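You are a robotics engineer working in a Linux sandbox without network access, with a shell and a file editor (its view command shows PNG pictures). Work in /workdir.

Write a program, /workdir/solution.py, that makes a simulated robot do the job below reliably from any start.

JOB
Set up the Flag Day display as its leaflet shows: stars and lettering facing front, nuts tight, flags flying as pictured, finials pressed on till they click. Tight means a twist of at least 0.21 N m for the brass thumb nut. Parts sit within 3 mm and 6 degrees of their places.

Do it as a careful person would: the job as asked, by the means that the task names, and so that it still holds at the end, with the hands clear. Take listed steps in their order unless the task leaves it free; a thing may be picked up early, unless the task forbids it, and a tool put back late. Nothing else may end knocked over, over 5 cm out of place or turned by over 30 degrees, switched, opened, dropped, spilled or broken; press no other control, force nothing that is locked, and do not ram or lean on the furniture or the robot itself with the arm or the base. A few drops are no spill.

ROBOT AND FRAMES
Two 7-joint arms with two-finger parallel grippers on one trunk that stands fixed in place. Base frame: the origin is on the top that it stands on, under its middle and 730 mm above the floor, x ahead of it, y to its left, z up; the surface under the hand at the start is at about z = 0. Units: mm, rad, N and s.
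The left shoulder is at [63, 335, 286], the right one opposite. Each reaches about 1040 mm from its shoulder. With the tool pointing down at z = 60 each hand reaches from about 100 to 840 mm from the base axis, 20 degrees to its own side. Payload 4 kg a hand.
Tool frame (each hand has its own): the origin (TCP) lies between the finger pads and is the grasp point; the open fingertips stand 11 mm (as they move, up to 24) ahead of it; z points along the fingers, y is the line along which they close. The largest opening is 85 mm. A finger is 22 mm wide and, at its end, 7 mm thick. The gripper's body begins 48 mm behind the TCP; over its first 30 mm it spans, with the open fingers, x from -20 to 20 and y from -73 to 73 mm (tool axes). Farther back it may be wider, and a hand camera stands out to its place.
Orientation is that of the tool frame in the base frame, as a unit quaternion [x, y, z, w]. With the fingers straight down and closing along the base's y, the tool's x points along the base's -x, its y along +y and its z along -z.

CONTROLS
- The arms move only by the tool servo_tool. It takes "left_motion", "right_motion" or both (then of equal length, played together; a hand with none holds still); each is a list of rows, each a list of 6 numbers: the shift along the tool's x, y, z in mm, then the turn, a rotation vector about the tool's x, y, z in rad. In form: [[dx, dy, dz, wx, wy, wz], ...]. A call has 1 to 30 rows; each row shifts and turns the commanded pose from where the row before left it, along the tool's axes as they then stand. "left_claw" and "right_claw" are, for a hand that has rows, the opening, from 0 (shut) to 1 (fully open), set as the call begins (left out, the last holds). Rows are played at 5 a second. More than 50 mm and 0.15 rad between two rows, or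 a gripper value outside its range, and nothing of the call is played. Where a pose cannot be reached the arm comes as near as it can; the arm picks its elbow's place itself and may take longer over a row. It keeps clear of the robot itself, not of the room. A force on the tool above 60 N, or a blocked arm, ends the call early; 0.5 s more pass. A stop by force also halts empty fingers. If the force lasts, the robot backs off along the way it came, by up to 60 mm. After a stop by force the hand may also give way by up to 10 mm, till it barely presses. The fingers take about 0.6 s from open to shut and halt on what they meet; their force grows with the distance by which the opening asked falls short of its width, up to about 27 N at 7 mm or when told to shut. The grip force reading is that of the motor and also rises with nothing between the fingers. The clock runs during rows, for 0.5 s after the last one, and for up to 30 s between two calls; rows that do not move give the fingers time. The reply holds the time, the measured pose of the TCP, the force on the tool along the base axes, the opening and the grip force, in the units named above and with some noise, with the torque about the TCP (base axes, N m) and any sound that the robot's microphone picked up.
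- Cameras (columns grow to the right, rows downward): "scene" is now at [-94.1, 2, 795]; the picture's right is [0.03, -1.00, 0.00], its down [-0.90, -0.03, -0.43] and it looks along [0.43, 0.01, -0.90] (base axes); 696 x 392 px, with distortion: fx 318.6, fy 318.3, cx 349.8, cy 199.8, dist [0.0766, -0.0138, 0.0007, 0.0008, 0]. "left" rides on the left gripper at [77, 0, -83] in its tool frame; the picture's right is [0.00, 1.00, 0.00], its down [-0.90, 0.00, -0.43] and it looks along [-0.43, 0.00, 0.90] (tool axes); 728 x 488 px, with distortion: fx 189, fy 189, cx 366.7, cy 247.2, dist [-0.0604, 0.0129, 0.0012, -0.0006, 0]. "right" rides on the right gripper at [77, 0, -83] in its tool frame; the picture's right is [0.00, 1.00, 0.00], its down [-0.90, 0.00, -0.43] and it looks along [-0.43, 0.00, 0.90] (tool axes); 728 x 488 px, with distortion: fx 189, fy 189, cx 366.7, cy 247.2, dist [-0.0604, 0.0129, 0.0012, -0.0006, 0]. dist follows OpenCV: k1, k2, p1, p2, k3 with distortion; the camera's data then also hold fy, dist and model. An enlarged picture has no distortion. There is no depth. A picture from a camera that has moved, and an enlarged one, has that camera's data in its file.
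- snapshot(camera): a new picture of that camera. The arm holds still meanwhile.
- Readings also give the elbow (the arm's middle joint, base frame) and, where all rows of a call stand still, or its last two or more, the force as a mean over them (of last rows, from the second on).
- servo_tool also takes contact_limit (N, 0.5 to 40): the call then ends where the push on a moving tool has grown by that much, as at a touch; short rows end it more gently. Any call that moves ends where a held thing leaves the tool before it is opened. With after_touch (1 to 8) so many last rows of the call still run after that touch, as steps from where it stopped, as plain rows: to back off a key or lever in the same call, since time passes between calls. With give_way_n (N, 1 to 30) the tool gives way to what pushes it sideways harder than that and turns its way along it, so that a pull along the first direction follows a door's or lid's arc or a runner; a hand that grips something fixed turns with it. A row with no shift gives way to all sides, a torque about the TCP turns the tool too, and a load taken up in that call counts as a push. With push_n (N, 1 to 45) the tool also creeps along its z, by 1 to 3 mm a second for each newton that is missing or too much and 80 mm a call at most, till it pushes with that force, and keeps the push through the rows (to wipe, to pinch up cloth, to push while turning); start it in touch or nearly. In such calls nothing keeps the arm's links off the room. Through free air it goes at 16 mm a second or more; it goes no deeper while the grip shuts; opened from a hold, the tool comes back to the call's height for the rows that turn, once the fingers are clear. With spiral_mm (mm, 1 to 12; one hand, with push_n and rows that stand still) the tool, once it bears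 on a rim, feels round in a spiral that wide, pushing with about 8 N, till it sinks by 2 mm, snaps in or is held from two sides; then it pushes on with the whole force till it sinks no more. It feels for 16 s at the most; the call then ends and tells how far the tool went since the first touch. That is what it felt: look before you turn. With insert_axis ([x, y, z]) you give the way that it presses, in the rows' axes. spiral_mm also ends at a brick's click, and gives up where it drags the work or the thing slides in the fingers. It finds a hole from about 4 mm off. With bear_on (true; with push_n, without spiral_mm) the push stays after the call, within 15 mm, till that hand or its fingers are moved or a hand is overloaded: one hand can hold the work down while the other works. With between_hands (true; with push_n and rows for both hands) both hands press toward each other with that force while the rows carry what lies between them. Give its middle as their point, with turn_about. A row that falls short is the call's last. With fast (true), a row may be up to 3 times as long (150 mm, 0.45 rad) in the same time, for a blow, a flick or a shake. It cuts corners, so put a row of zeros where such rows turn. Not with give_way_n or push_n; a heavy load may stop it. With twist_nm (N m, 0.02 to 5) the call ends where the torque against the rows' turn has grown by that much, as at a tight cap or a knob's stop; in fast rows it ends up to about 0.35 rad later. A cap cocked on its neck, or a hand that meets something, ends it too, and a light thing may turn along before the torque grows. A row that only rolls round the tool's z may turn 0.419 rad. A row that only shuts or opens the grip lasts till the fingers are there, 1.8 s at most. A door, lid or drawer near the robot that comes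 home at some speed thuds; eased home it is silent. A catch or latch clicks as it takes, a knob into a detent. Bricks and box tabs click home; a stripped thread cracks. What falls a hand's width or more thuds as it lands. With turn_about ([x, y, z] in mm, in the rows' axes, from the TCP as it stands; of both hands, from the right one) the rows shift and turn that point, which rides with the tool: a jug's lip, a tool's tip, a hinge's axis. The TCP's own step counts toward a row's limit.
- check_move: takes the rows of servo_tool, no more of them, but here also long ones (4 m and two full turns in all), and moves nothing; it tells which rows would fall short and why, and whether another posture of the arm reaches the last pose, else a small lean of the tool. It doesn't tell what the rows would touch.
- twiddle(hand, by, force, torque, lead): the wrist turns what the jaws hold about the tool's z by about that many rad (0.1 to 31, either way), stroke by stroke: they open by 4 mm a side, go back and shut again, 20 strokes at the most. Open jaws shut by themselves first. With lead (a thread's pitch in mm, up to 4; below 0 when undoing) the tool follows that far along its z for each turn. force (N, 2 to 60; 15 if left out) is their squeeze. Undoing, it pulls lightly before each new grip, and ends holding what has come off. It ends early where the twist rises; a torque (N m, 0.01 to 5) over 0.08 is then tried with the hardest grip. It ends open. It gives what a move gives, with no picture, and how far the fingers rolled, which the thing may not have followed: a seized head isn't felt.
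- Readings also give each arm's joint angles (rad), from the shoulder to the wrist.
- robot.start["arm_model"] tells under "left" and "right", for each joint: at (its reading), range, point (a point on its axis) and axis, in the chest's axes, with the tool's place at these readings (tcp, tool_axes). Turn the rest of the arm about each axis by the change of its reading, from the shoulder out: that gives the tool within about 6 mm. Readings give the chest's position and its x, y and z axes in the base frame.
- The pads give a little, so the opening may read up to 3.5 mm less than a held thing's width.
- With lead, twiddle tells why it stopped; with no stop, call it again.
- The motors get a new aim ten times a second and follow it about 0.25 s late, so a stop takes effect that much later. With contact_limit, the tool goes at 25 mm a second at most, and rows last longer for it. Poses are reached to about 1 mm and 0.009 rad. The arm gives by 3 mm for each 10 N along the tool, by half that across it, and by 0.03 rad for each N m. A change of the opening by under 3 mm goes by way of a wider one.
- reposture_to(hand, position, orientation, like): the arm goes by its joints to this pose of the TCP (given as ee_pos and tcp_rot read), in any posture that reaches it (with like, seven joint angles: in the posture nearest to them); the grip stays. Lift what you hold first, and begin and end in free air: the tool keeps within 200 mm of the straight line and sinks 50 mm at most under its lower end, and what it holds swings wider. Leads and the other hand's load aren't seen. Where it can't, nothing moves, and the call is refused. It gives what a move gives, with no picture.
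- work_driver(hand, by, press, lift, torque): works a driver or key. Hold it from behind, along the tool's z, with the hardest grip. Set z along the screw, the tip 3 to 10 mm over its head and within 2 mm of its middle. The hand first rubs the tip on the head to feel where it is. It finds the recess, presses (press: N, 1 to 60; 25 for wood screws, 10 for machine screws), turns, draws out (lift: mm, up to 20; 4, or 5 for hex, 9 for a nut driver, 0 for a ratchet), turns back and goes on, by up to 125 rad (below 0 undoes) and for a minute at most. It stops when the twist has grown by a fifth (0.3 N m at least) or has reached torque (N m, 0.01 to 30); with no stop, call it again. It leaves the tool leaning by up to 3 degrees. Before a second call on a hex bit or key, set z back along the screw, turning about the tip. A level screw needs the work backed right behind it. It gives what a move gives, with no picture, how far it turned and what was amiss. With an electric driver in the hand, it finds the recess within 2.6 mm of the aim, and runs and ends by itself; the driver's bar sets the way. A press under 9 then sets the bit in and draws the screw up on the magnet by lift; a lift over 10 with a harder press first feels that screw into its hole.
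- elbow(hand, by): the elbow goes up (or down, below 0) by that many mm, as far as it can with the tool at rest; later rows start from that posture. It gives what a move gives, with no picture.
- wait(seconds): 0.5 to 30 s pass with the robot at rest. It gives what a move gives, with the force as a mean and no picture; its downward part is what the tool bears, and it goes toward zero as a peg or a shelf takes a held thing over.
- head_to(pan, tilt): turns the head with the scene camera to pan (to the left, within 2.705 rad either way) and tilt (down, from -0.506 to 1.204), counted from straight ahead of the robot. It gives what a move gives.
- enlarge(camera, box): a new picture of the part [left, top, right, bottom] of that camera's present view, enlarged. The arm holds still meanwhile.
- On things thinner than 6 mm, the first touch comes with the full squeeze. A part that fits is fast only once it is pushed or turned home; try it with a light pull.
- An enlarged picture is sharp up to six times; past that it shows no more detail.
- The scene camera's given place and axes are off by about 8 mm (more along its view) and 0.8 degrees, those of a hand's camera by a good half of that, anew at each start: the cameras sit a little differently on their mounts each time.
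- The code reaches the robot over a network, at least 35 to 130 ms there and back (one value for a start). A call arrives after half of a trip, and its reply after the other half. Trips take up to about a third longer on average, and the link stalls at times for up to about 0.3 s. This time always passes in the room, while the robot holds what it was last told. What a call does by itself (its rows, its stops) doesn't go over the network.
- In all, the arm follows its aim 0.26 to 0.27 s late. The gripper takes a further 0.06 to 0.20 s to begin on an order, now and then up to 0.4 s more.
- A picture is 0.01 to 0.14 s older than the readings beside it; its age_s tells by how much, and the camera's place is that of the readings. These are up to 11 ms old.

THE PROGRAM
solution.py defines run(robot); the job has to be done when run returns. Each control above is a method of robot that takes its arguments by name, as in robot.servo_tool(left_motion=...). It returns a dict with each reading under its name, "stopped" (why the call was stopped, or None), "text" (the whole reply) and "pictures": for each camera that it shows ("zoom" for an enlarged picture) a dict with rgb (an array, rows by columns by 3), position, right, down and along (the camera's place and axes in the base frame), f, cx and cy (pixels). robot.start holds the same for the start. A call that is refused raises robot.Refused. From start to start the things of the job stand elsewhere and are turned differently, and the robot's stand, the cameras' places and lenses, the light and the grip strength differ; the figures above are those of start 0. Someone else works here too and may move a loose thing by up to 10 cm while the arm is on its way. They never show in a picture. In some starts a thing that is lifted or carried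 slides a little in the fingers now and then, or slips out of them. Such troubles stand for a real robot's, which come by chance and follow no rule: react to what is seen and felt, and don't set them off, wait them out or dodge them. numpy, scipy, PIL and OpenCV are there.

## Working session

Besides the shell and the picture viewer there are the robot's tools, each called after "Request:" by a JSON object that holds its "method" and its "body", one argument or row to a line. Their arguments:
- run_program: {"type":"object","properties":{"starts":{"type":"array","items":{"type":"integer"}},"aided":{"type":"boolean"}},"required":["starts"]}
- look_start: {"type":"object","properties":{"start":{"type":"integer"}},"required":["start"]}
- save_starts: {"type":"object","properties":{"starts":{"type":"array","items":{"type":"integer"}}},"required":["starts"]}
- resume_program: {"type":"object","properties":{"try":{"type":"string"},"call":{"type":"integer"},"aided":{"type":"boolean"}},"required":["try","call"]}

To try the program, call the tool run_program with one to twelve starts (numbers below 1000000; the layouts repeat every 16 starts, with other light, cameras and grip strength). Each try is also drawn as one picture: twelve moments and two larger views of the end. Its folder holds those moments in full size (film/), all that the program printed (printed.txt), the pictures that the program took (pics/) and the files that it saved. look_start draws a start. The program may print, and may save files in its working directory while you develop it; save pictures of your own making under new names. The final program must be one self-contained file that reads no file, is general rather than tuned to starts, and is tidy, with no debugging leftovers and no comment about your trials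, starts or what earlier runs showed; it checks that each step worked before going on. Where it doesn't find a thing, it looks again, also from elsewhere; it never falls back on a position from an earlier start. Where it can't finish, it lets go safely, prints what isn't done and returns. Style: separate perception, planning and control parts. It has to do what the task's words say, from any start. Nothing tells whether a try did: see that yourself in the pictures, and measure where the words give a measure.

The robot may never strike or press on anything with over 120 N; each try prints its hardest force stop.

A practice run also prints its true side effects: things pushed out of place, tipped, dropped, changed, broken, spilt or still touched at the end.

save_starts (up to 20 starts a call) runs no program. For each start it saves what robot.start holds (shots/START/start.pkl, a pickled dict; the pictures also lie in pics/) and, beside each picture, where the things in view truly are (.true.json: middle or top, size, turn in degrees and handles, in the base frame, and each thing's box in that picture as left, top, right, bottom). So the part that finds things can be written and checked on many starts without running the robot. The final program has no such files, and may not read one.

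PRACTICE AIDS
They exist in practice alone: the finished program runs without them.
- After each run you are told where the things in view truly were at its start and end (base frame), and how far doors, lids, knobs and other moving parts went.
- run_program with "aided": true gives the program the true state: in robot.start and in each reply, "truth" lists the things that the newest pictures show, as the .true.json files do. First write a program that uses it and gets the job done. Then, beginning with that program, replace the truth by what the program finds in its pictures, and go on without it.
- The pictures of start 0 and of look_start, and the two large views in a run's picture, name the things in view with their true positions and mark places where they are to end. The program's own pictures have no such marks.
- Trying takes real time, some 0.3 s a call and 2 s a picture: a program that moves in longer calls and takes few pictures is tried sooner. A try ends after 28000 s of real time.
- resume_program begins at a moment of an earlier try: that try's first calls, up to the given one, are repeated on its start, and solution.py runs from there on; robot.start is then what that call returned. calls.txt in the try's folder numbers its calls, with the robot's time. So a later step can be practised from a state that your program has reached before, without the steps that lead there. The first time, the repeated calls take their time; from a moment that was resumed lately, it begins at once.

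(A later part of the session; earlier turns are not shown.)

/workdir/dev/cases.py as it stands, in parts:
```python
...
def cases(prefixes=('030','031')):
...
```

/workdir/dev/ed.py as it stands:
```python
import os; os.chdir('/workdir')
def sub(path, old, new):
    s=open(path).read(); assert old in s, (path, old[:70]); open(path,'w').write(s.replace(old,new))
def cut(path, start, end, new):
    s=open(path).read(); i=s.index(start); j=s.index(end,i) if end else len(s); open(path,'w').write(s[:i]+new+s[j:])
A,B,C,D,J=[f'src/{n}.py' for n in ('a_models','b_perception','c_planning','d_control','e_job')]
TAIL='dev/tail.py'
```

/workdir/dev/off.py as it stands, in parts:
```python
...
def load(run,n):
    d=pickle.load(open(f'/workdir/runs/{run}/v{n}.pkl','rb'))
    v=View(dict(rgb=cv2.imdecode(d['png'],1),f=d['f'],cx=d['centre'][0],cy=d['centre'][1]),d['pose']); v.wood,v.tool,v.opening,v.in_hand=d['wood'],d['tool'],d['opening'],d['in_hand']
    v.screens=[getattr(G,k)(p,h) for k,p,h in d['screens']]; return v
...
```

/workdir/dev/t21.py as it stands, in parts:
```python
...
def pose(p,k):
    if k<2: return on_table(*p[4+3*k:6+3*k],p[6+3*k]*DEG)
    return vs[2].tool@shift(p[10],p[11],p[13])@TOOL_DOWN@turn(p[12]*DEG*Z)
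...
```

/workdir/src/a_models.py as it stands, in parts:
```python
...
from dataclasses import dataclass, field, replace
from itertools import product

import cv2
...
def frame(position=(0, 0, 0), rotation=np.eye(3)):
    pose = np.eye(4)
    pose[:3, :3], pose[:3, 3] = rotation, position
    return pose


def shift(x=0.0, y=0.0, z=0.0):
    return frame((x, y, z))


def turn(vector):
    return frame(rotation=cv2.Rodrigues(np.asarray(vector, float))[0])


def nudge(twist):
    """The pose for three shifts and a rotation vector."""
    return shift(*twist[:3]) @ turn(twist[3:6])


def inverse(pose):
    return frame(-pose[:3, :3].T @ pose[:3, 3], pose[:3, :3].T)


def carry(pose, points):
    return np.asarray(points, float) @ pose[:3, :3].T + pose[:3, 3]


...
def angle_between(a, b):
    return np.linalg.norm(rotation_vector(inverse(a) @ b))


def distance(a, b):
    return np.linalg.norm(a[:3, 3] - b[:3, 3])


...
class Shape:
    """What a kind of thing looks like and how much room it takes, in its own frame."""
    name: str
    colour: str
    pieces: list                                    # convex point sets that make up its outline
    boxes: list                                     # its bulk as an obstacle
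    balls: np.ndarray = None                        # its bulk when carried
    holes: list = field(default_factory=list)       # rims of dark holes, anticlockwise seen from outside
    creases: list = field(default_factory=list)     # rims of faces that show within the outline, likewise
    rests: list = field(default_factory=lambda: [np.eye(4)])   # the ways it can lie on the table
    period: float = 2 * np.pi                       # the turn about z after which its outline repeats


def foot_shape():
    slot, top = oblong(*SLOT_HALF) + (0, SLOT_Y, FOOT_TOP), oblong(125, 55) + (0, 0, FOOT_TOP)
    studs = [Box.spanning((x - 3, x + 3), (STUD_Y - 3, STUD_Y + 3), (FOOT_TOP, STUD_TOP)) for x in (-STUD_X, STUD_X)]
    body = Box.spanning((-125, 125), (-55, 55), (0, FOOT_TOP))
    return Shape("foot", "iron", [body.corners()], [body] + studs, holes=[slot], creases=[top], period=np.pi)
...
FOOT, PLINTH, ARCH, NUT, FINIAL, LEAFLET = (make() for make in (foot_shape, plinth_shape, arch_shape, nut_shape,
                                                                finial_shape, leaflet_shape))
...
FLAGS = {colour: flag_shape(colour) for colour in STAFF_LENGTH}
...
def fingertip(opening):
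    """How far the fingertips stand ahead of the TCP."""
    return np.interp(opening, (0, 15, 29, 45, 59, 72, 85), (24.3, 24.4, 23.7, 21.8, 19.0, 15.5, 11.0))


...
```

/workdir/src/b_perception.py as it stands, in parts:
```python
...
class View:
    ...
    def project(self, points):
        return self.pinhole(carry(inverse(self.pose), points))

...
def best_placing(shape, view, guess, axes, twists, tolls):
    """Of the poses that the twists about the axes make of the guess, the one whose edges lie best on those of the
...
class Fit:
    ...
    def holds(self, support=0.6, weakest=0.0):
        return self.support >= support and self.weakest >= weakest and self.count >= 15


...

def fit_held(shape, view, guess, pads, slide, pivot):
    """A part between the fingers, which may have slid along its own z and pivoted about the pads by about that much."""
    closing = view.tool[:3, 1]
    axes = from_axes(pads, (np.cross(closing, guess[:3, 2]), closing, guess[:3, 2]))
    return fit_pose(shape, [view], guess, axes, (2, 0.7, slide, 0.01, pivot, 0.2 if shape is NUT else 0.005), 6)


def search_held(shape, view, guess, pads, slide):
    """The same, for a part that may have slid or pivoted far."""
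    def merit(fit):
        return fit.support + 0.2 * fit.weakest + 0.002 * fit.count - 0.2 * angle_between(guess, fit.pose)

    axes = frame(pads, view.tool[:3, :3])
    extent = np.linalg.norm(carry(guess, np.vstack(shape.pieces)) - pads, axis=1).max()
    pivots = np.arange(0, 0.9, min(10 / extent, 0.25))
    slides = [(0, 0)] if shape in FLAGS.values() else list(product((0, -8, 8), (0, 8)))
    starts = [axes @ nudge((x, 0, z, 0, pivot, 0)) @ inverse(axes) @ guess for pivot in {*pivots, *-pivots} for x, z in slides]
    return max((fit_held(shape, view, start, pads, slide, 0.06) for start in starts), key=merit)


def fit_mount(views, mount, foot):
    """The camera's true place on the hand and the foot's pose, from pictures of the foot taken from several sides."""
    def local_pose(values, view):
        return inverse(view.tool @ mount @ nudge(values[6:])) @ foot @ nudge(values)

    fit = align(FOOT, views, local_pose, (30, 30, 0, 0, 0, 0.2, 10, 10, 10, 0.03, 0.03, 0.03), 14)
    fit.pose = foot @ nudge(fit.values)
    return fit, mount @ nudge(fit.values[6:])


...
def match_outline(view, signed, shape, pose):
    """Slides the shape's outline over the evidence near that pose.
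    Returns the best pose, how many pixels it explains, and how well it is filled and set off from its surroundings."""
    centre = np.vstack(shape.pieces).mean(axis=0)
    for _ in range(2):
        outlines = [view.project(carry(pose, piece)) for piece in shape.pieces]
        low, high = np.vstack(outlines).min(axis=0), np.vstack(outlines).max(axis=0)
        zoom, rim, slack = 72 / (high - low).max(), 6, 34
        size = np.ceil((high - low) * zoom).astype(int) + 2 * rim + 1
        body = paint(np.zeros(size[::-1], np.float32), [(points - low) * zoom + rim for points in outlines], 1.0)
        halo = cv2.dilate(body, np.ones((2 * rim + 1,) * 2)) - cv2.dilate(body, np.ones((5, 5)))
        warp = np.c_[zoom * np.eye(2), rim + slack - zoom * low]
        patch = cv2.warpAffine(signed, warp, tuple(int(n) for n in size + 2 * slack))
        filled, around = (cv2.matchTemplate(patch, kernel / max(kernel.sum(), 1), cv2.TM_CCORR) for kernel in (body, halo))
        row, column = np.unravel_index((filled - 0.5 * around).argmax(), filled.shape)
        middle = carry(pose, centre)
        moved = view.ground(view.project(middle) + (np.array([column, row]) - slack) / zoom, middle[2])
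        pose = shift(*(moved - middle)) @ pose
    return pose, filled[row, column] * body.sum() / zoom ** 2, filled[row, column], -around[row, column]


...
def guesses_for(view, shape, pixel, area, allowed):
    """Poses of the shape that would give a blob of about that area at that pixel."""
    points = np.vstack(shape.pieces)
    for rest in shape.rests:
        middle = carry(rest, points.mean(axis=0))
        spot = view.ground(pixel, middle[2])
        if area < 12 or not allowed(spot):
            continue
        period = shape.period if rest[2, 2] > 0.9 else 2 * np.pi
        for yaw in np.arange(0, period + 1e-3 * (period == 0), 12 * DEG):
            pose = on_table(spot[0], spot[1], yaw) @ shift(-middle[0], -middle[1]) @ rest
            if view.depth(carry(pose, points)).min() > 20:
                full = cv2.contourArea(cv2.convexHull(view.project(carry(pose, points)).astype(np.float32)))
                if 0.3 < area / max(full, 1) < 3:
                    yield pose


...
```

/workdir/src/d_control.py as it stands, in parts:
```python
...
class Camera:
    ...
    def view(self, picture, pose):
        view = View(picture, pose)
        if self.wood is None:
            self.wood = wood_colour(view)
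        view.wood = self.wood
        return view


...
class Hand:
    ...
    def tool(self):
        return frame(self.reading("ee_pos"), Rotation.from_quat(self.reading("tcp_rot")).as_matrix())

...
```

View /tmp/a.png

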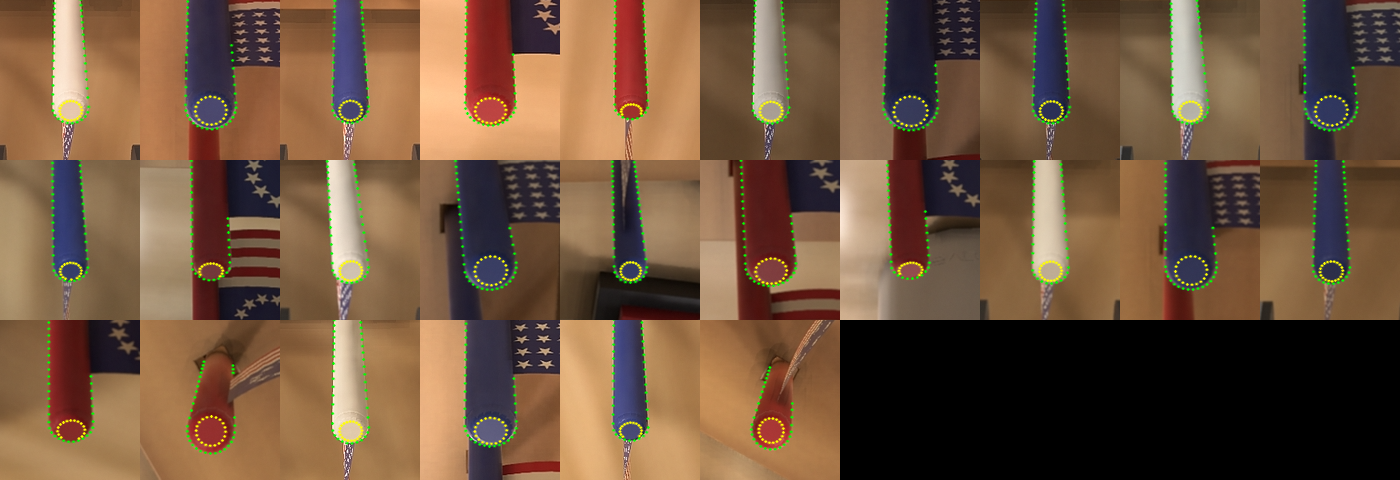

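```bash
cd /workdir/dev && cat > t37.py <<'EOF'
from cases import *
C=[c for c in cases() if c.kind=='in hand' and c.k==0]
def loc(c,v,guess,slide=2.0):
    sh=c.step.shape; pads=carry(v.tool,(fingertip(c.step.width)-8)*Z)
    if sh in FLAGS.values(): slide=.5
    fit=fit_held(sh,v,guess,pads,slide,0.06); how='l'
    if abs(fit.values[2])<1.8 and abs(fit.values[4])<0.06:
        firm=fit_held(sh,v,guess,pads,0.1,0.02)
        if firm.support>fit.support-0.1: fit=firm; how='f'
    if not (fit.holds(0.55) or fit.holds(0.4,0.1)): fit=search_held(sh,v,guess,pads,slide); how='S'
    return fit,how
if __name__=='__main__':
  for c in sorted(C,key=lambda c:c.step.shape.name):
    v=load(c.run,c.n); sh=c.step.shape; g=v.tool@v.in_hand; f,how=loc(c,v,g); pads=frame(carry(v.tool,(fingertip(c.step.width)-8)*Z),v.tool[:3,:3])
    out=''
    for dz,pv in ((4,0),(8,0),(0,.08),(3,-.15)):
        q=pads@turn(pv*Y)@inverse(pads)@f.pose@shift(z=0 if sh in FLAGS.values() and dz>4 else dz); h,hw=loc(c,v,q); out+=' %s%.1f(%.2f)'%(hw,distance(h.pose,f.pose),h.support)
    print('%-24s %.2f>%.2f/%.2f n%3d %s'%(c.name[:24],c.sup,f.support,f.weakest,f.count,how),(inverse(g)@f.pose)[:3,3].round(1),out)
EOF
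time python3 t37.py
```

```text
30/1:67 arch             0.99>0.99/0.98 n149 f [-0.2  0.2  0.1]  l1.0(0.99) l1.1(0.99) l1.0(0.99) l1.0(0.99)
30/2:56 arch             0.97>0.97/0.92 n171 f [0.2 0.  0.1]  l0.3(0.97) l0.3(0.98) l0.3(0.97) l0.3(0.98)
30/4:66 arch             0.96>0.96/0.90 n144 f [ 0.1 -0.1  0.1]  l1.2(0.97) l1.3(0.97) l1.1(0.96) l1.2(0.97)
30/5:84 arch             0.95>0.95/0.91 n162 f [0.5 0.4 0. ]  l0.2(0.95) l0.3(0.95) l0.2(0.95) l0.2(0.95)
31/11:74 arch            0.93>0.93/0.82 n139 f [-0.3 -0.1  0.1]  l1.1(0.94) l1.2(0.94) l1.0(0.94) l1.1(0.94)
31/15:66 arch            0.98>0.95/0.87 n147 f [-0.3  0.3  0.1]  l0.8(0.98) S0.8(0.98) l0.8(0.98) l0.8(0.98)
31/35:74 arch            0.96>0.96/0.91 n172 f [0.2 0.3 0. ]  l0.1(0.96) l0.2(0.96) l0.1(0.96) l0.1(0.96)
31/6:75 arch             0.98>0.98/0.95 n146 f [-0.   0.   0.1]  l0.7(0.98) l0.8(0.98) l0.6(0.98) l0.7(0.98)
30/1:227 right blue flag 0.84>0.92/0.83 n 58 f [ 0.   0.3 -0. ]  f4.2(0.92) f0.0(0.93) f8.5(0.73) f25.2(0.76)
30/1:248 left blue flag  0.83>0.88/0.78 n 67 f [-0.3  0.9 -0. ]  f4.2(0.86) f0.0(0.88) f7.1(0.88) l12.0(0.98)
30/2:225 right blue flag 0.88>0.94/0.88 n 62 f [0.3 0.6 0. ]  f4.2(0.93) f0.0(0.93) f7.8(0.70) l12.4(1.00)
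30/2:244 left blue flag  0.90>0.96/0.67 n 74 f [ 5.  -0.3  0.1]  f4.1(0.97) f0.1(0.96) f13.4(0.86) l11.7(0.97)
30/4:227 right blue flag 0.96>0.99/0.97 n 67 f [-0.2  0.1  0. ]  f4.2(1.00) f0.0(0.99) l0.0(1.00) l9.1(0.75)
30/4:248 left blue flag  0.95>0.94/0.92 n 94 f [-0.6 -0.3  0. ]  f4.1(0.96) f0.2(0.92) l0.1(0.96) f20.0(0.96)
30/5:297 right blue flag 0.73>0.88/0.80 n 57 f [1.1 0.8 0. ]  f4.2(0.89) f0.0(0.85) l3.7(0.74) f19.8(0.78)
30/5:318 left blue flag  0.65>0.88/0.78 n 58 f [ 0.9 -0.   0. ]  f4.2(0.88) f0.0(0.83) f10.6(0.77) f21.1(0.88)
31/11:244 right blue fla 0.97>0.99/0.97 n 69 f [0.4 1.3 0.1]  f4.2(0.99) f0.0(0.99) l0.0(0.99) l11.5(1.00)
31/11:266 left blue flag 0.87>0.76/0.33 n 58 f [-0.4  0.4  0. ]  f4.1(0.82) f1.5(0.74) l0.1(0.82) f19.2(0.93)
31/35:242 right blue fla 0.93>0.93/0.89 n 69 f [ 0.2 -1.   0. ]  f4.3(0.96) f0.0(0.97) f9.3(0.84) l14.0(0.83)
31/35:261 left blue flag 0.94>0.94/0.33 n 99 f [-0.5  1.   0. ]  f4.2(0.95) f2.8(0.95) l2.9(0.95) f19.0(0.90)
30/1:313 F left red flag 0.85>0.88/0.81 n135 f [ 0.1  0.5 -0. ]  l0.3(0.88) f9.6(0.56) f0.4(0.87) l0.4(0.87)
30/1:331 F right red fla 0.73>0.91/0.87 n115 f [0.2 0.4 0. ]  l0.8(0.93) l0.0(0.93) f0.1(0.90) l0.6(0.91)
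30/1:349 F left blue fla 0.92>0.92/0.88 n129 f [ 0.1  0.3 -0. ]  l0.1(0.95) l0.8(0.95) f0.3(0.96) l0.6(0.95)
30/1:368 F right blue fl 0.72>0.89/0.77 n110 f [0.1 0.2 0. ]  l0.4(0.89) l1.0(0.83) f0.1(0.90) l0.2(0.90)
30/1:386 F white flag    0.80>0.86/0.81 n119 f [ 0.3  0.4 -0. ]  l0.5(0.89) l1.3(0.86) l0.5(0.88) f3.4(0.89)
30/5:377 F right red fla 0.70>0.95/0.92 n142 f [ 0.5  0.4 -0. ]  l0.3(0.92) l11.4(0.56) f0.3(0.91) l0.3(0.90)
30/5:396 F left blue fla 0.66>0.90/0.85 n136 f [ 0.3  0.4 -0. ]  l0.2(0.91) l0.2(0.91) f0.4(0.93) l0.2(0.90)
30/5:414 F right blue fl 0.50>0.86/0.75 n120 f [ 0.2  0.5 -0. ]  l0.8(0.86) l0.1(0.86) f0.1(0.88) l0.4(0.86)
30/5:432 F white flag    0.62>0.88/0.00 n134 f [ 0.3  0.5 -0. ]  l0.4(0.87) l0.3(0.89) f0.3(0.88) l0.3(0.86)
31/11:340 F right red fl 0.82>0.89/0.85 n120 f [-0.4 -0.2 -0.1]  l0.1(0.89) l0.6(0.88) f0.3(0.88) l0.4(0.89)
31/11:400 F right red fl 0.79>0.89/0.86 n125 f [-0.4 -0.4 -0.1]  l0.5(0.88) l1.4(0.87) f0.4(0.90) l1.2(0.89)
31/11:497 F right red fl 0.86>0.91/0.81 n134 f [-0.4 -0.2  0. ]  l0.4(0.93) l10.3(0.44) f0.5(0.88) l0.4(0.93)
31/11:534 F right red fl 0.84>0.89/0.67 n124 f [-0.3 -0.2 -0. ]  l0.8(0.90) l0.2(0.91) f0.4(0.89) l0.3(0.87)
31/11:659 F right red fl 0.79>0.80/0.74 n111 f [-0.2 -0.3 -0. ]  l0.2(0.83) l0.5(0.79) f0.2(0.81) l0.2(0.81)
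30/1:86 left nut         0.85>0.93/0.86 n149 f [0.2 0.3 0. ]  l1.3(0.95) l1.6(0.95) l1.1(0.96) l1.1(0.95)
30/1:137 right nut       0.76>0.93/0.86 n146 f [0.9 0.3 0. ]  l1.4(0.97) l1.6(0.94) l1.2(0.95) l1.2(0.93)
30/2:78 left nut         0.90>0.98/0.94 n168 f [0.2 0.1 0. ]  l0.5(0.98) l0.8(0.98) l0.2(0.98) l0.1(0.99)
30/2:129 right nut       0.81>0.94/0.88 n165 f [-0.4  0.   0. ]  l0.9(0.94) l1.1(0.95) l0.8(0.94) l0.8(0.94)
30/4:85 left nut         0.69>0.97/0.88 n154 f [0.4 0.3 0. ]  l1.2(0.99) l1.5(0.99) l1.0(0.98) l0.2(0.90)
30/4:135 right nut       0.89>0.99/0.98 n138 f [0.6 0.3 0. ]  l0.5(0.98) l1.0(0.99) l0.5(1.00) l0.2(0.99)
30/5:104 left nut        0.91>0.99/0.91 n142 f [1.  0.4 0. ]  l0.6(0.99) l1.0(0.99) l0.5(0.99) l0.5(0.99)
30/5:155 right nut       0.72>0.92/0.69 n153 f [0.5 0.4 0. ]  l1.0(0.95) l1.3(0.96) f0.2(0.93) l0.4(0.89)
30/5:199 right nut       0.80>0.97/0.95 n141 f [ 0.2  0.6 -0. ]  l0.1(0.97) l0.5(0.98) l0.3(0.96) l0.5(0.95)
31/11:94 left nut        0.79>0.96/0.89 n155 f [0.5 0.2 0. ]  l1.0(0.97) l1.2(0.97) l0.8(0.96) l0.8(0.97)
31/11:149 right nut      0.95>0.98/0.96 n123 f [-0.1  0.2  0. ]  l0.4(0.98) l0.8(0.98) l0.2(0.98) l0.1(0.97)
31/15:86 left nut        0.71>0.86/0.67 n158 f [0.8 0.2 0. ]  l1.0(0.89) l1.2(0.91) l0.9(0.90) l0.9(0.90)
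31/15:141 right nut      0.74>0.88/0.62 n137 f [-0.4  0.2  0. ]  l0.8(0.90) l1.0(0.94) l0.7(0.89) l0.6(0.89)
31/35:93 left nut        0.82>0.89/0.65 n133 f [1.4 0.5 0. ]  l0.8(0.89) l0.6(0.79) l0.6(0.89) l0.5(0.90)
31/35:147 right nut      0.76>0.95/0.90 n169 f [0.2 0.6 0. ]  l0.6(0.94) l0.9(0.94) l0.5(0.94) l0.5(0.95)
31/6:95 left nut         0.62>0.86/0.70 n139 f [ 0.2 -0.  -0. ]  l0.3(0.86) l0.7(0.87) l0.1(0.83) l0.1(0.86)
31/6:149 right nut       0.44>0.88/0.74 n138 l [ 2.3 -0.1 -1.7]  l0.1(0.86) l0.6(0.91) l0.3(0.84) l0.6(0.85)
30/1:185 plaque          0.72>0.90/0.86 n135 f [3.2 0.4 0.2]  l1.6(0.91) l3.7(0.88) l0.1(0.91) l0.3(0.91)
30/2:183 plaque          0.74>0.82/0.74 n141 f [2.7 0.9 0.1]  l2.0(0.82) l3.6(0.82) l0.8(0.81) l1.2(0.81)
30/4:186 plaque          0.84>0.79/0.66 n114 f [ 0.4 -0.5  0.3]  l1.7(0.81) l3.7(0.79) l0.4(0.80) l2.0(0.80)
30/5:254 plaque          0.87>0.98/0.86 n 84 f [3.2 0.8 0.5]  l2.2(0.94) l4.0(0.93) l0.6(0.99) l1.5(0.88)
31/11:202 plaque         0.60>0.61/0.38 n106 f [-0.6  0.   0.1]  l2.1(0.64) l4.0(0.65) l0.6(0.64) l1.1(0.65)
31/35:201 plaque         0.77>0.82/0.80 n119 f [3.2 0.4 0.1]  l2.1(0.81) l4.1(0.79) l1.4(0.66) l1.1(0.81)
31/6:223 plaque          0.76>0.80/0.72 n141 f [-0.1  0.5  0. ]  l2.1(0.78) f8.0(0.57) l0.6(0.80) l4.6(0.63)
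31/6:349 plaque          0.60>0.73/0.69 n133 f [-2.3  0.1  2.5]  l2.3(0.72) l4.4(0.73) l0.9(0.73) l4.9(0.68)
31/6:376 plaque          0.81>0.89/0.87 n155 f [-0.6  0.3 -0.1]  f3.8(0.89) l5.5(0.87) l0.9(0.89) l1.5(0.89)
31/6:396 plaque          0.73>0.80/0.65 n103 f [-0.7  0.2  0. ]  f4.0(0.83) l4.3(0.81) f2.9(0.78) l2.6(0.75)
31/6:419 plaque          0.81>0.88/0.78 n125 f [-0.8 -0.5 -0.5]  l0.2(0.86) l5.9(0.80) l0.4(0.88) l3.3(0.87)
30/1:35 plinth           0.99>0.99/0.98 n170 f [-0.2  0.   0. ]  l0.8(0.99) l1.5(0.99) l0.1(0.99) l0.8(0.99)
30/2:35 plinth           1.00>0.99/0.98 n218 f [-0.4 -0.2 -0. ]  l0.1(0.99) l0.0(0.99) l0.2(0.99) l2.1(0.99)
30/4:46 plinth           1.00>1.00/0.99 n236 f [ 0.1  0.1 -0. ]  l0.3(1.00) l0.7(1.00) l0.2(1.00) l0.3(1.00)
30/5:46 plinth           0.99>0.99/0.99 n181 f [ 0. -0.  0.]  l0.9(0.99) l1.5(0.98) l0.2(0.99) l0.8(0.99)
31/11:55 plinth          1.00>1.00/0.99 n228 f [-0.3 -0.  -0. ]  l0.2(0.99) l0.6(1.00) l0.3(1.00) l0.2(0.99)
31/15:35 plinth          0.99>0.99/0.99 n171 l [-0.2 -0.2 -5.1]  l0.2(0.99) l0.5(0.98) l1.0(0.99) l0.3(0.99)
31/35:38 plinth          0.98>0.98/0.89 n236 l [ 0.6  0.2 -4.8]  l0.7(0.98) l1.3(0.98) l0.1(0.99) l0.6(0.98)
31/6:40 plinth           0.99>1.00/0.99 n246 f [ 0.5 -0.  -0. ]  l0.1(1.00) l0.1(1.00) l0.0(1.00) l0.1(1.00)
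30/1:268 right red flag  0.78>0.94/0.88 n 67 f [-0.  -0.5  0. ]  f4.4(0.97) f0.0(0.96) f9.9(0.84) f20.3(0.93)
30/1:293 left red flag   0.99>0.98/0.98 n112 f [0.8 0.7 0. ]  f4.6(0.99) f0.0(0.98) f12.8(0.88) f17.6(0.93)
30/4:268 left red flag   0.85>0.86/0.73 n125 f [-0.3  0.4 -0. ]  f4.7(0.85) f0.0(0.86) f11.9(0.78) l10.6(0.88)
30/5:339 right red flag  0.74>0.81/0.71 n 59 f [0.2 0.6 0. ]  f4.2(0.78) f0.1(0.80) f8.8(0.66) f20.9(0.89)
30/5:358 left red flag   0.99>0.99/0.99 n140 f [-0.9 -0.8 -0. ]  f4.6(0.98) f0.1(0.99) f11.9(0.88) l5.2(0.94)
31/11:287 left red flag  0.88>0.96/0.94 n133 f [ 0.2  0.5 -0. ]  f4.5(0.89) f0.0(0.89) f10.7(0.83) l8.3(0.79)
31/11:318 right red flag 0.74>1.00/1.00 n 35 f [-0.2  0.8  0. ]  f4.0(0.97) f0.0(1.00) l0.0(0.97) S3.0(1.00)
31/35:293 right red flag 0.31>0.80/0.56 n 28 f [-0.4 -0.1  0. ]  f4.0(0.80) f0.0(0.80) l0.0(0.80) S3.0(0.80)
30/1:207 white flag      1.00>1.00/1.00 n 78 f [2.2 0.1 0. ]  f4.1(1.00) f0.0(1.00) f8.2(0.95) l13.3(0.97)
30/2:205 white flag      1.00>1.00/1.00 n 84 f [ 1.4 -0.2 -0. ]  f4.2(1.00) f0.0(1.00) f7.7(0.91) l9.2(0.96)
30/4:207 white flag      1.00>1.00/1.00 n 78 f [0.4 0.5 0. ]  f4.2(0.99) f0.0(1.00) f10.3(0.92) l7.4(0.97)
30/5:276 white flag      1.00>1.00/1.00 n 79 f [1.4 0.4 0. ]  f4.2(1.00) f0.0(1.00) f8.1(0.93) l8.7(0.96)
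31/11:224 white flag     1.00>1.00/1.00 n 76 f [1.7 0.4 0. ]  f4.1(0.99) f0.0(1.00) f11.1(0.79) l8.8(0.94)
31/35:222 white flag     1.00>1.00/1.00 n 84 f [-0.1  0.1  0. ]  f4.2(1.00) f0.0(1.00) f9.6(0.89) l15.2(0.99)
real	0m21.301s
user	0m21.352s
sys	0m0.080s
```

```bash
cd /workdir/dev && grep -E "^\* (in hand)" ../runs/031_start15/log.txt | head -1; grep -E "^\* (in hand)" ../runs/031_start35/log.txt | head -1; grep -n -B9 -A3 "slipped out" ../runs/031_start15/log.txt | cut -c1-170 | head -32; grep -n -B9 -A1 "slipped out" ../runs/030_start1/log.txt | cut -c1-170 | head -14
```

```text
* in hand fit[sup 0.99/0.99 n 171 v [-0.25 -0.22 -5.13] mr [ 0.4 -7.1  1. ] sd [0.15 0.08 0.84]] @o002
* in hand fit[sup 0.98/0.89 n 236 v [-0.34  0.16 -1.51] mr [ -1.8 -81.5  -0.7] sd [1.02 0.07 0.58]] @o002
```

```bash
cd /workdir/runs && grep -n -A14 "plan plaque" 031_start15/log.txt | cut -c1-150 | head -18; grep -n -A12 "plan arch" 030_start1/log.txt | cut -c1-150 | head -14;  grep -n -A14 "plan plinth" 031_start35/log.txt | cut -c1-150 | head -16
```

```text
356:* plan plaque left 1.03 <50.17 -0.00 55.08 | 180.00 30.00 -0.00>
357-219 servo {claw: 0.21} 2r0 l t518 p[313.6 -126.9 124.4] F[1.8 0.6 -0.1] w18.3 g0 
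358-220 repos  l t522 p[412.5 -32.2 214.8] F[-0.4 -0.3 -0.4] w18.3 g0 dq0.01 
359-221 servo  5r[50.01 -0.04 86.6] l t523 p[412.3 -31.4 113.1] F[-0.8 -0.5 -0.3] w18.3 g0 
360-222 enlar {'left' 'box': [277 167 458 288]}
361-* pick plaque <417.39 17.78 5.00 | 0.00 0.00 -95.50> fit[sup 0.73/0.00 n 110 v [0.76 0.49 0.  ] mr [0.  0.  7.6] sd [0.05 0.34 0.  ]] @o029
362-223 servo {lim: 6.0} 13r[27.01 -1.09 47.91] l t527 p[413.6 -32.6 59.4] F[0.9 0.1 0.5] w18.3 g0 
363-224 servo {claw: 0.0} 3r0 l t528 p[413.6 -32.6 59.3] F[-0.8 0.6 -0.1] w6.1 g28 
364-225 servo  5r[-20.0 0.0 -34.64] l t530 p[414.0 -31.8 100.8] F[-0.4 1.0 0.1] w0.0 g21  row 5 (left hand): the held thing left the tool; the command
365-* SETBACK the left arm was stopped: stopped in row 5 (left hand): the held thing left the tool; the commanded pose is now the measured one
366-226 servo {claw: 0.13} 2r0 l t532 p[414.0 -31.8 100.6] F[-1.0 0.7 -0.5] w11.0 g0 
367-227 servo {lim: 10.0} 9r[-20.0 0.0 -34.64] l t534 p[414.8 -31.1 140.3] F[-0.3 0.6 0.0] w11.0 g0 
368-# checkpoint 227
369-228 servo {claw: 1.0} 2r0 l t536 p[414.7 -31.1 140.7] F[-0.1 -0.4 0.0] w85.2 g0 
370-229 repos  l t538 p[387.4 16.7 247.4] F[0.0 -0.4 0.5] w85.2 g0 dq0.00 
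106:* plan arch right 0.08 <-0.00 0.00 42.00 | 180.00 0.00 180.00>
107-44 servo {claw: 0.78} 2r0 r t106 p[374.6 -44.8 94.2] F[0.4 0.2 0.0] w66.1 g0 
108-45 repos  r t110 p[252.4 184.3 126.7] F[-0.8 -0.9 0.8] w66.1 g0 dq0.04 
109-46 servo  2r[-0.01 -0.04 30.0] r t111 p[252.4 184.6 98.3] F[-0.2 0.2 0.6] w66.1 g0 
110-47 enlar {'right' 'box': [182 91 554 340]}
111-* pick arch <252.27 183.99 -0.00 | 0.00 0.00 -14.85> fit[sup 1.00/1.00 n 196 v [ 0.64 -0.1   0.  ] mr [ 0.   0.  -0.6] sd [0.05 0.04 0.  ]] @o005
112-48 servo {lim: 6.0} 13r[-0.64 0.07 55.0] r t114 p[253.3 184.2 41.7] F[-0.2 -0.3 0.6] w66.1 g0 
113-49 servo {claw: 0.0} 3r0 r t116 p[253.2 183.9 41.7] F[-0.6 0.2 -0.4] w54.0 g43 
114-50 servo  3r[0.0 0.0 -14.0] r t117 p[252.5 183.8 55.1] F[0.1 -0.1 -2.3] w54.0 g43 
115-51 servo  3r[0.39 -0.15 -59.1] r t120 p[253.1 185.5 113.7] F[0.4 0.0 -0.1] w0.0 g32  row 3 (right hand): the held thing left the tool; the command
116-* setback while seating: the right arm was stopped: stopped in row 3 (right hand): the held thing left the tool; the commanded pose is now the mea
117-* SETBACK the right arm was stopped: stopped in row 3 (right hand): the held thing left the tool; the commanded pose is now the measured one
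118-52 servo {claw: 0.69} 2r0 r t122 p[253.0 185.5 113.6] F[-0.1 0.1 0.3] w58.6 g0 
--
68:* plan plinth right 0.66 <40.00 0.00 21.20 | 180.00 0.00 180.00>
69-28 servo {claw: 0.82} 2r0 r t72 p[135.3 -98.6 322.7] F[-0.5 0.3 -0.2] w69.9 g0 
70-29 repos  r t78 p[215.3 252.1 106.4] F[-0.3 -0.2 0.7] w69.9 g0 dq0.01 
71-30 servo  2r[0.02 -0.01 30.0] r t79 p[215.2 251.1 76.6] F[0.7 0.1 0.0] w69.9 g0 
72-31 enlar {'right' 'box': [119 0 617 334]}
73-* pick plinth <255.36 251.78 0.00 | 0.00 0.00 -179.47> fit[sup 0.99/0.98 n 201 v [0.11 0.49 0.  ] mr [ 0.   0.  -0.9] sd [0.11 0.04 0.  ]] @o001
74-32 servo {lim: 6.0} 13r[0.11 -0.53 55.0] r t82 p[215.0 251.7 20.5] F[-0.2 -0.2 -0.7] w69.9 g0 
75-33 servo {claw: 0.0} 3r0 r t84 p[215.2 252.1 21.6] F[-0.7 0.3 1.3] w57.9 g38 
76-34 servo  3r[0.0 0.0 -14.0] r t85 p[215.0 251.3 35.6] F[-0.4 -0.1 -1.3] w57.9 g37 
77-35 servo  8r[-1.87 170.66 -85.22] r t88 p[215.7 80.8 120.5] F[0.7 0.5 -0.6] w57.9 g38 
78-36 repos  r t93 p[235.2 -2.3 125.5] F[0.2 -0.2 -0.8] w57.9 g38 dq0.03 
79-37 servo  2r[-0.0 -0.0 30.0] r t94 p[235.2 -1.8 96.8] F[-1.1 -0.3 -0.4] w57.9 g37 
80-38 enlar {'right' 'box': [85 0 669 391]}
81-* in hand fit[sup 0.98/0.89 n 236 v [-0.34  0.16 -1.51] mr [ -1.8 -81.5  -0.7] sd [1.02 0.07 0.58]] @o002
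82-39 servo  3r[0.26 0.33 -31.2] r t97 p[234.8 -1.6 127.6] F[0.0 -0.7 -0.3] w57.9 g38 
```

```bash
cd /workdir/dev && python3 - <<'EOF'
from ed import *
sub(A,"from itertools import product\n","from functools import cached_property\nfrom itertools import product\n")
sub(A,"""outline repeats

""","""outline repeats

    @cached_property
    def points(self):
        return np.vstack(self.pieces)

""")
cut(B,"def search_held(","def fit_mount(",'''def locate_held(shape, view, guess, pads, slide):
    """The same, for a part that may have moved far from the guess, or not at all."""
    def merit(fit):
        return fit.support + 0.2 * fit.weakest + 0.002 * fit.count - 0.2 * angle_between(guess, fit.pose)

    axes, extent = frame(pads, view.tool[:3, :3]), np.linalg.norm(carry(guess, shape.points) - pads, axis=1).max()
    if shape in FLAGS.values():
        swings = np.array(list(product(np.arange(-2.4, 2.5, 0.4), np.arange(-42, 42, 0.35))))
        twists = np.c_[np.zeros((len(swings), 3)), swings / extent, np.zeros(len(swings))]
        start = best_placing(shape, view, guess, axes, twists, 0.08 * np.tanh(np.linalg.norm(swings, axis=1) / 8))
        return fit_held(shape, view, start, pads, 0.1, 0.01, 0)
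    fit = fit_held(shape, view, guess, pads, slide, 0.06)
    if not fit.holds(0.75):
        pivots = np.arange(0, 0.9, min(10 / extent, 0.25))
        moves = [nudge((x, 0, z, 0, pivot, 0)) for pivot in {*pivots, *-pivots} for x, z in product((0, -8, 8), (0, 8))]
        fit = max((fit_held(shape, view, axes @ move @ inverse(axes) @ guess, pads, slide, 0.06) for move in moves), key=merit)
    if abs((inverse(guess) @ fit.pose)[2, 3]) < 1.8 and guess[:3, 2] @ fit.pose[:3, 2] > np.cos(0.06):
        firm = fit_held(shape, view, guess, pads, 0.1, 0.02)
        fit = firm if firm.support > fit.support - 0.1 else fit
    return fit


''')
sub(B,"def fit_held(shape, view, guess, pads, slide, pivot):","def fit_held(shape, view, guess, pads, slide, pivot, reach=6):")
sub(B,"0.2 if shape is NUT else 0.005), 6)","0.2 if shape is NUT else 0.005), reach)")
sub(B,"np.vstack(shape.pieces).mean(axis=0)","shape.points.mean(axis=0)")
sub(B,"    points = np.vstack(shape.pieces)\n    for rest","    points = shape.points\n    for rest")
EOF
cat > t37.py <<'EOF'
from cases import *
C=[c for c in cases() if c.kind=='in hand' and c.k==0 and any(a in c.step.shape.name for a in sys.argv[1:])]
def loc(c,v,guess): return locate_held(c.step.shape,v,guess,carry(v.tool,(fingertip(c.step.width)-8)*Z),2.0)
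for c in sorted(C,key=lambda c:c.step.shape.name):
    v=load(c.run,c.n); sh=c.step.shape; g=v.tool@v.in_hand; f=loc(c,v,g); pads=frame(carry(v.tool,(fingertip(c.step.width)-8)*Z),v.tool[:3,:3])
    out=''
    for dz,pv in (((0,.03),(0,-.08),(0,.08),(0,.15)) if 'flag' in sh.name else ((4,0),(8,0),(3,-.15))):
        q=pads@turn(pv*Y)@inverse(pads)@f.pose@shift(z=dz); h=loc(c,v,q); out+=' %.1f(%.2f)'%(distance(h.pose,f.pose),h.support)
    print('%-24s %.2f/%.2f n%3d'%(c.name[:24],f.support,f.weakest,f.count),(inverse(g)@f.pose)[:3,3].round(1),out)
EOF
time python3 t37.py flag finial
```

```text
30/1:227 right blue flag 0.92/0.83 n 58 [ 0.   0.3 -0. ]  4.3(0.81) 15.7(0.88) 5.3(0.83) 11.8(0.73)
30/1:248 left blue flag  0.87/0.75 n 65 [-0.4  0.7  0. ]  6.7(0.73) 6.7(0.73) 12.6(0.98) 0.1(0.83)
30/2:225 right blue flag 0.94/0.87 n 63 [0.3 0.6 0. ]  0.0(0.92) 12.1(0.98) 6.5(0.80) 6.5(0.80)
30/2:244 left blue flag  0.91/0.82 n 75 [-1.9 -0.2  0. ]  0.0(0.91) 0.0(0.91) 8.5(0.96) 12.6(0.97)
30/4:227 right blue flag 0.99/0.97 n 66 [-0.2  0.1  0. ]  6.5(0.87) 17.2(1.00) 6.5(0.88) 20.4(0.54)
30/4:248 left blue flag  0.94/0.92 n 94 [-0.6 -0.3  0. ]  0.0(0.95) 0.2(0.92) 0.2(0.93) 2.1(0.75)
30/5:297 right blue flag 0.88/0.81 n 56 [1.1 0.8 0. ]  0.0(0.88) 15.3(0.78) 2.4(0.76) 14.2(0.55)
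30/5:318 left blue flag  0.82/0.62 n 53 [ 1. -0.  0.]  3.6(0.82) 3.5(0.86) 3.5(0.85) 0.0(0.85)
31/11:244 right blue fla 0.99/0.97 n 68 [0.4 1.3 0.1]  4.6(0.88) 11.9(1.00) 4.6(0.89) 14.8(0.65)
31/11:266 left blue flag 0.82/0.67 n 61 [1.3 0.5 0. ]  1.6(0.79) 1.6(0.80) 1.6(0.81) 5.9(0.78)
31/35:242 right blue fla 0.97/0.97 n 70 [ 0.2 -1.1 -0. ]  0.0(0.95) 9.3(0.84) 9.3(0.84) 17.0(0.70)
31/35:261 left blue flag 0.97/0.94 n105 [-3.4  1.  -0. ]  5.3(0.91) 5.3(0.91) 8.6(0.88) 5.3(0.88)
30/1:313 F left red flag 0.88/0.81 n135 [ 0.1  0.5 -0. ]  0.3(0.88) 0.4(0.89) 0.4(0.87)
30/1:331 F right red fla 0.91/0.87 n115 [0.2 0.4 0. ]  0.8(0.93) 0.0(0.93) 0.6(0.91)
30/1:349 F left blue fla 0.92/0.88 n129 [ 0.1  0.3 -0. ]  0.1(0.95) 0.8(0.95) 0.6(0.95)
30/1:368 F right blue fl 0.89/0.77 n110 [0.1 0.2 0. ]  0.4(0.89) 1.0(0.83) 0.2(0.90)
30/1:386 F white flag    0.86/0.81 n119 [ 0.3  0.4 -0. ]  0.5(0.89) 1.3(0.86) 3.4(0.89)
30/5:377 F right red fla 0.95/0.92 n142 [ 0.5  0.4 -0. ]  0.3(0.92) 0.2(0.93) 0.3(0.90)
30/5:396 F left blue fla 0.90/0.85 n136 [ 0.3  0.4 -0. ]  0.2(0.91) 0.2(0.91) 0.2(0.90)
30/5:414 F right blue fl 0.86/0.75 n120 [ 0.2  0.5 -0. ]  0.8(0.86) 0.1(0.86) 0.4(0.86)
30/5:432 F white flag    0.88/0.00 n134 [ 0.3  0.5 -0. ]  0.4(0.87) 0.3(0.89) 0.3(0.86)
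31/11:340 F right red fl 0.89/0.85 n120 [-0.4 -0.2 -0.1]  0.1(0.89) 0.6(0.88) 0.4(0.89)
31/11:400 F right red fl 0.89/0.86 n125 [-0.4 -0.4 -0.1]  0.5(0.88) 1.4(0.87) 1.2(0.89)
31/11:497 F right red fl 0.91/0.81 n134 [-0.4 -0.2  0. ]  0.4(0.93) 0.9(0.93) 0.4(0.93)
31/11:534 F right red fl 0.89/0.67 n124 [-0.3 -0.2 -0. ]  0.8(0.90) 0.2(0.91) 0.3(0.87)
31/11:659 F right red fl 0.80/0.74 n111 [-0.2 -0.3 -0. ]  0.2(0.83) 0.5(0.79) 0.2(0.81)
30/1:268 right red flag  0.94/0.88 n 68 [ 0.  -0.6  0. ]  0.0(0.96) 0.0(0.96) 9.9(0.88) 14.9(0.77)
30/1:293 left red flag   0.97/0.96 n111 [0.8 0.7 0. ]  0.0(0.98) 0.0(0.98) 0.0(0.98) 7.0(0.97)
30/4:268 left red flag   0.85/0.71 n123 [-0.3  0.4 -0. ]  0.0(0.86) 0.0(0.86) 0.0(0.85) 4.3(0.75)
30/5:339 right red flag  0.77/0.62 n 56 [0.1 0.7 0. ]  0.1(0.78) 19.8(0.86) 0.0(0.80) 7.7(0.69)
30/5:358 left red flag   0.99/0.99 n140 [-0.9 -0.9  0. ]  0.0(0.99) 0.0(0.99) 0.0(0.99) 16.0(0.87)
31/11:287 left red flag  0.96/0.96 n133 [ 0.2  0.4 -0. ]  0.0(0.95) 0.0(0.96) 10.7(0.87) 2.9(0.74)
31/11:318 right red flag 1.00/1.00 n 35 [-0.2  0.8  0. ]  0.0(1.00) 0.0(1.00) 0.0(1.00) 0.0(1.00)
31/35:293 right red flag 0.80/0.56 n 28 [-0.4 -0.1 -0. ]  0.0(0.85) 0.0(0.85) 0.1(0.85) 0.0(0.85)
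30/1:207 white flag      1.00/1.00 n 78 [2.2 0.1 0. ]  0.0(1.00) 0.0(1.00) 0.0(1.00) 3.1(0.94)
30/2:205 white flag      1.00/1.00 n 83 [ 1.4 -0.2 -0. ]  0.0(1.00) 0.0(1.00) 0.1(1.00) 7.3(0.92)
30/4:207 white flag      0.99/0.97 n 77 [0.4 0.5 0. ]  6.1(0.95) 0.0(1.00) 0.0(1.00) 6.0(0.95)
30/5:276 white flag      1.00/1.00 n 79 [1.4 0.4 0. ]  0.0(1.00) 0.0(1.00) 0.0(1.00) 8.1(0.94)
31/11:224 white flag     1.00/1.00 n 76 [1.7 0.4 0. ]  0.0(1.00) 0.0(1.00) 0.0(1.00) 7.6(0.86)
31/35:222 white flag     1.00/1.00 n 84 [-0.1  0.1  0. ]  5.0(0.95) 0.0(1.00) 0.0(1.00) 5.0(0.96)
real	0m15.690s
user	0m16.558s
sys	0m0.597s
```

```bash
cd /workdir/dev && cat > t38.py <<'EOF'
from cases import *
C=[c for c in cases() if c.kind=='in hand' and c.k==0 and 'flag' in c.step.shape.name]
ims=[]
for c in sorted(C,key=lambda c:c.step.shape.name):
    v=load(c.run,c.n); sh=c.step.shape; g=v.tool@v.in_hand
    im=v.rgb.copy(); u=v.project(carry(g,(0,0,0))).astype(int)
    cv2.circle(im,tuple(u),2,(0,255,0),-1)
    im=np.pad(im,((110,110),(110,110),(0,0)))[u[1]+60:u[1]+200,u[0]+65:u[0]+155]; ims.append(cv2.resize(im,None,fx=1.9,fy=1.9,interpolation=cv2.INTER_CUBIC))
ims+=[ims[0]*0]*(-len(ims)%9)
cv2.imwrite('/tmp/a.png',np.vstack([np.hstack(ims[i:i+9]) for i in range(0,len(ims),9)])[:,:,::-1])
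EOF
python3 t38.py
```

```text
(no output)
```

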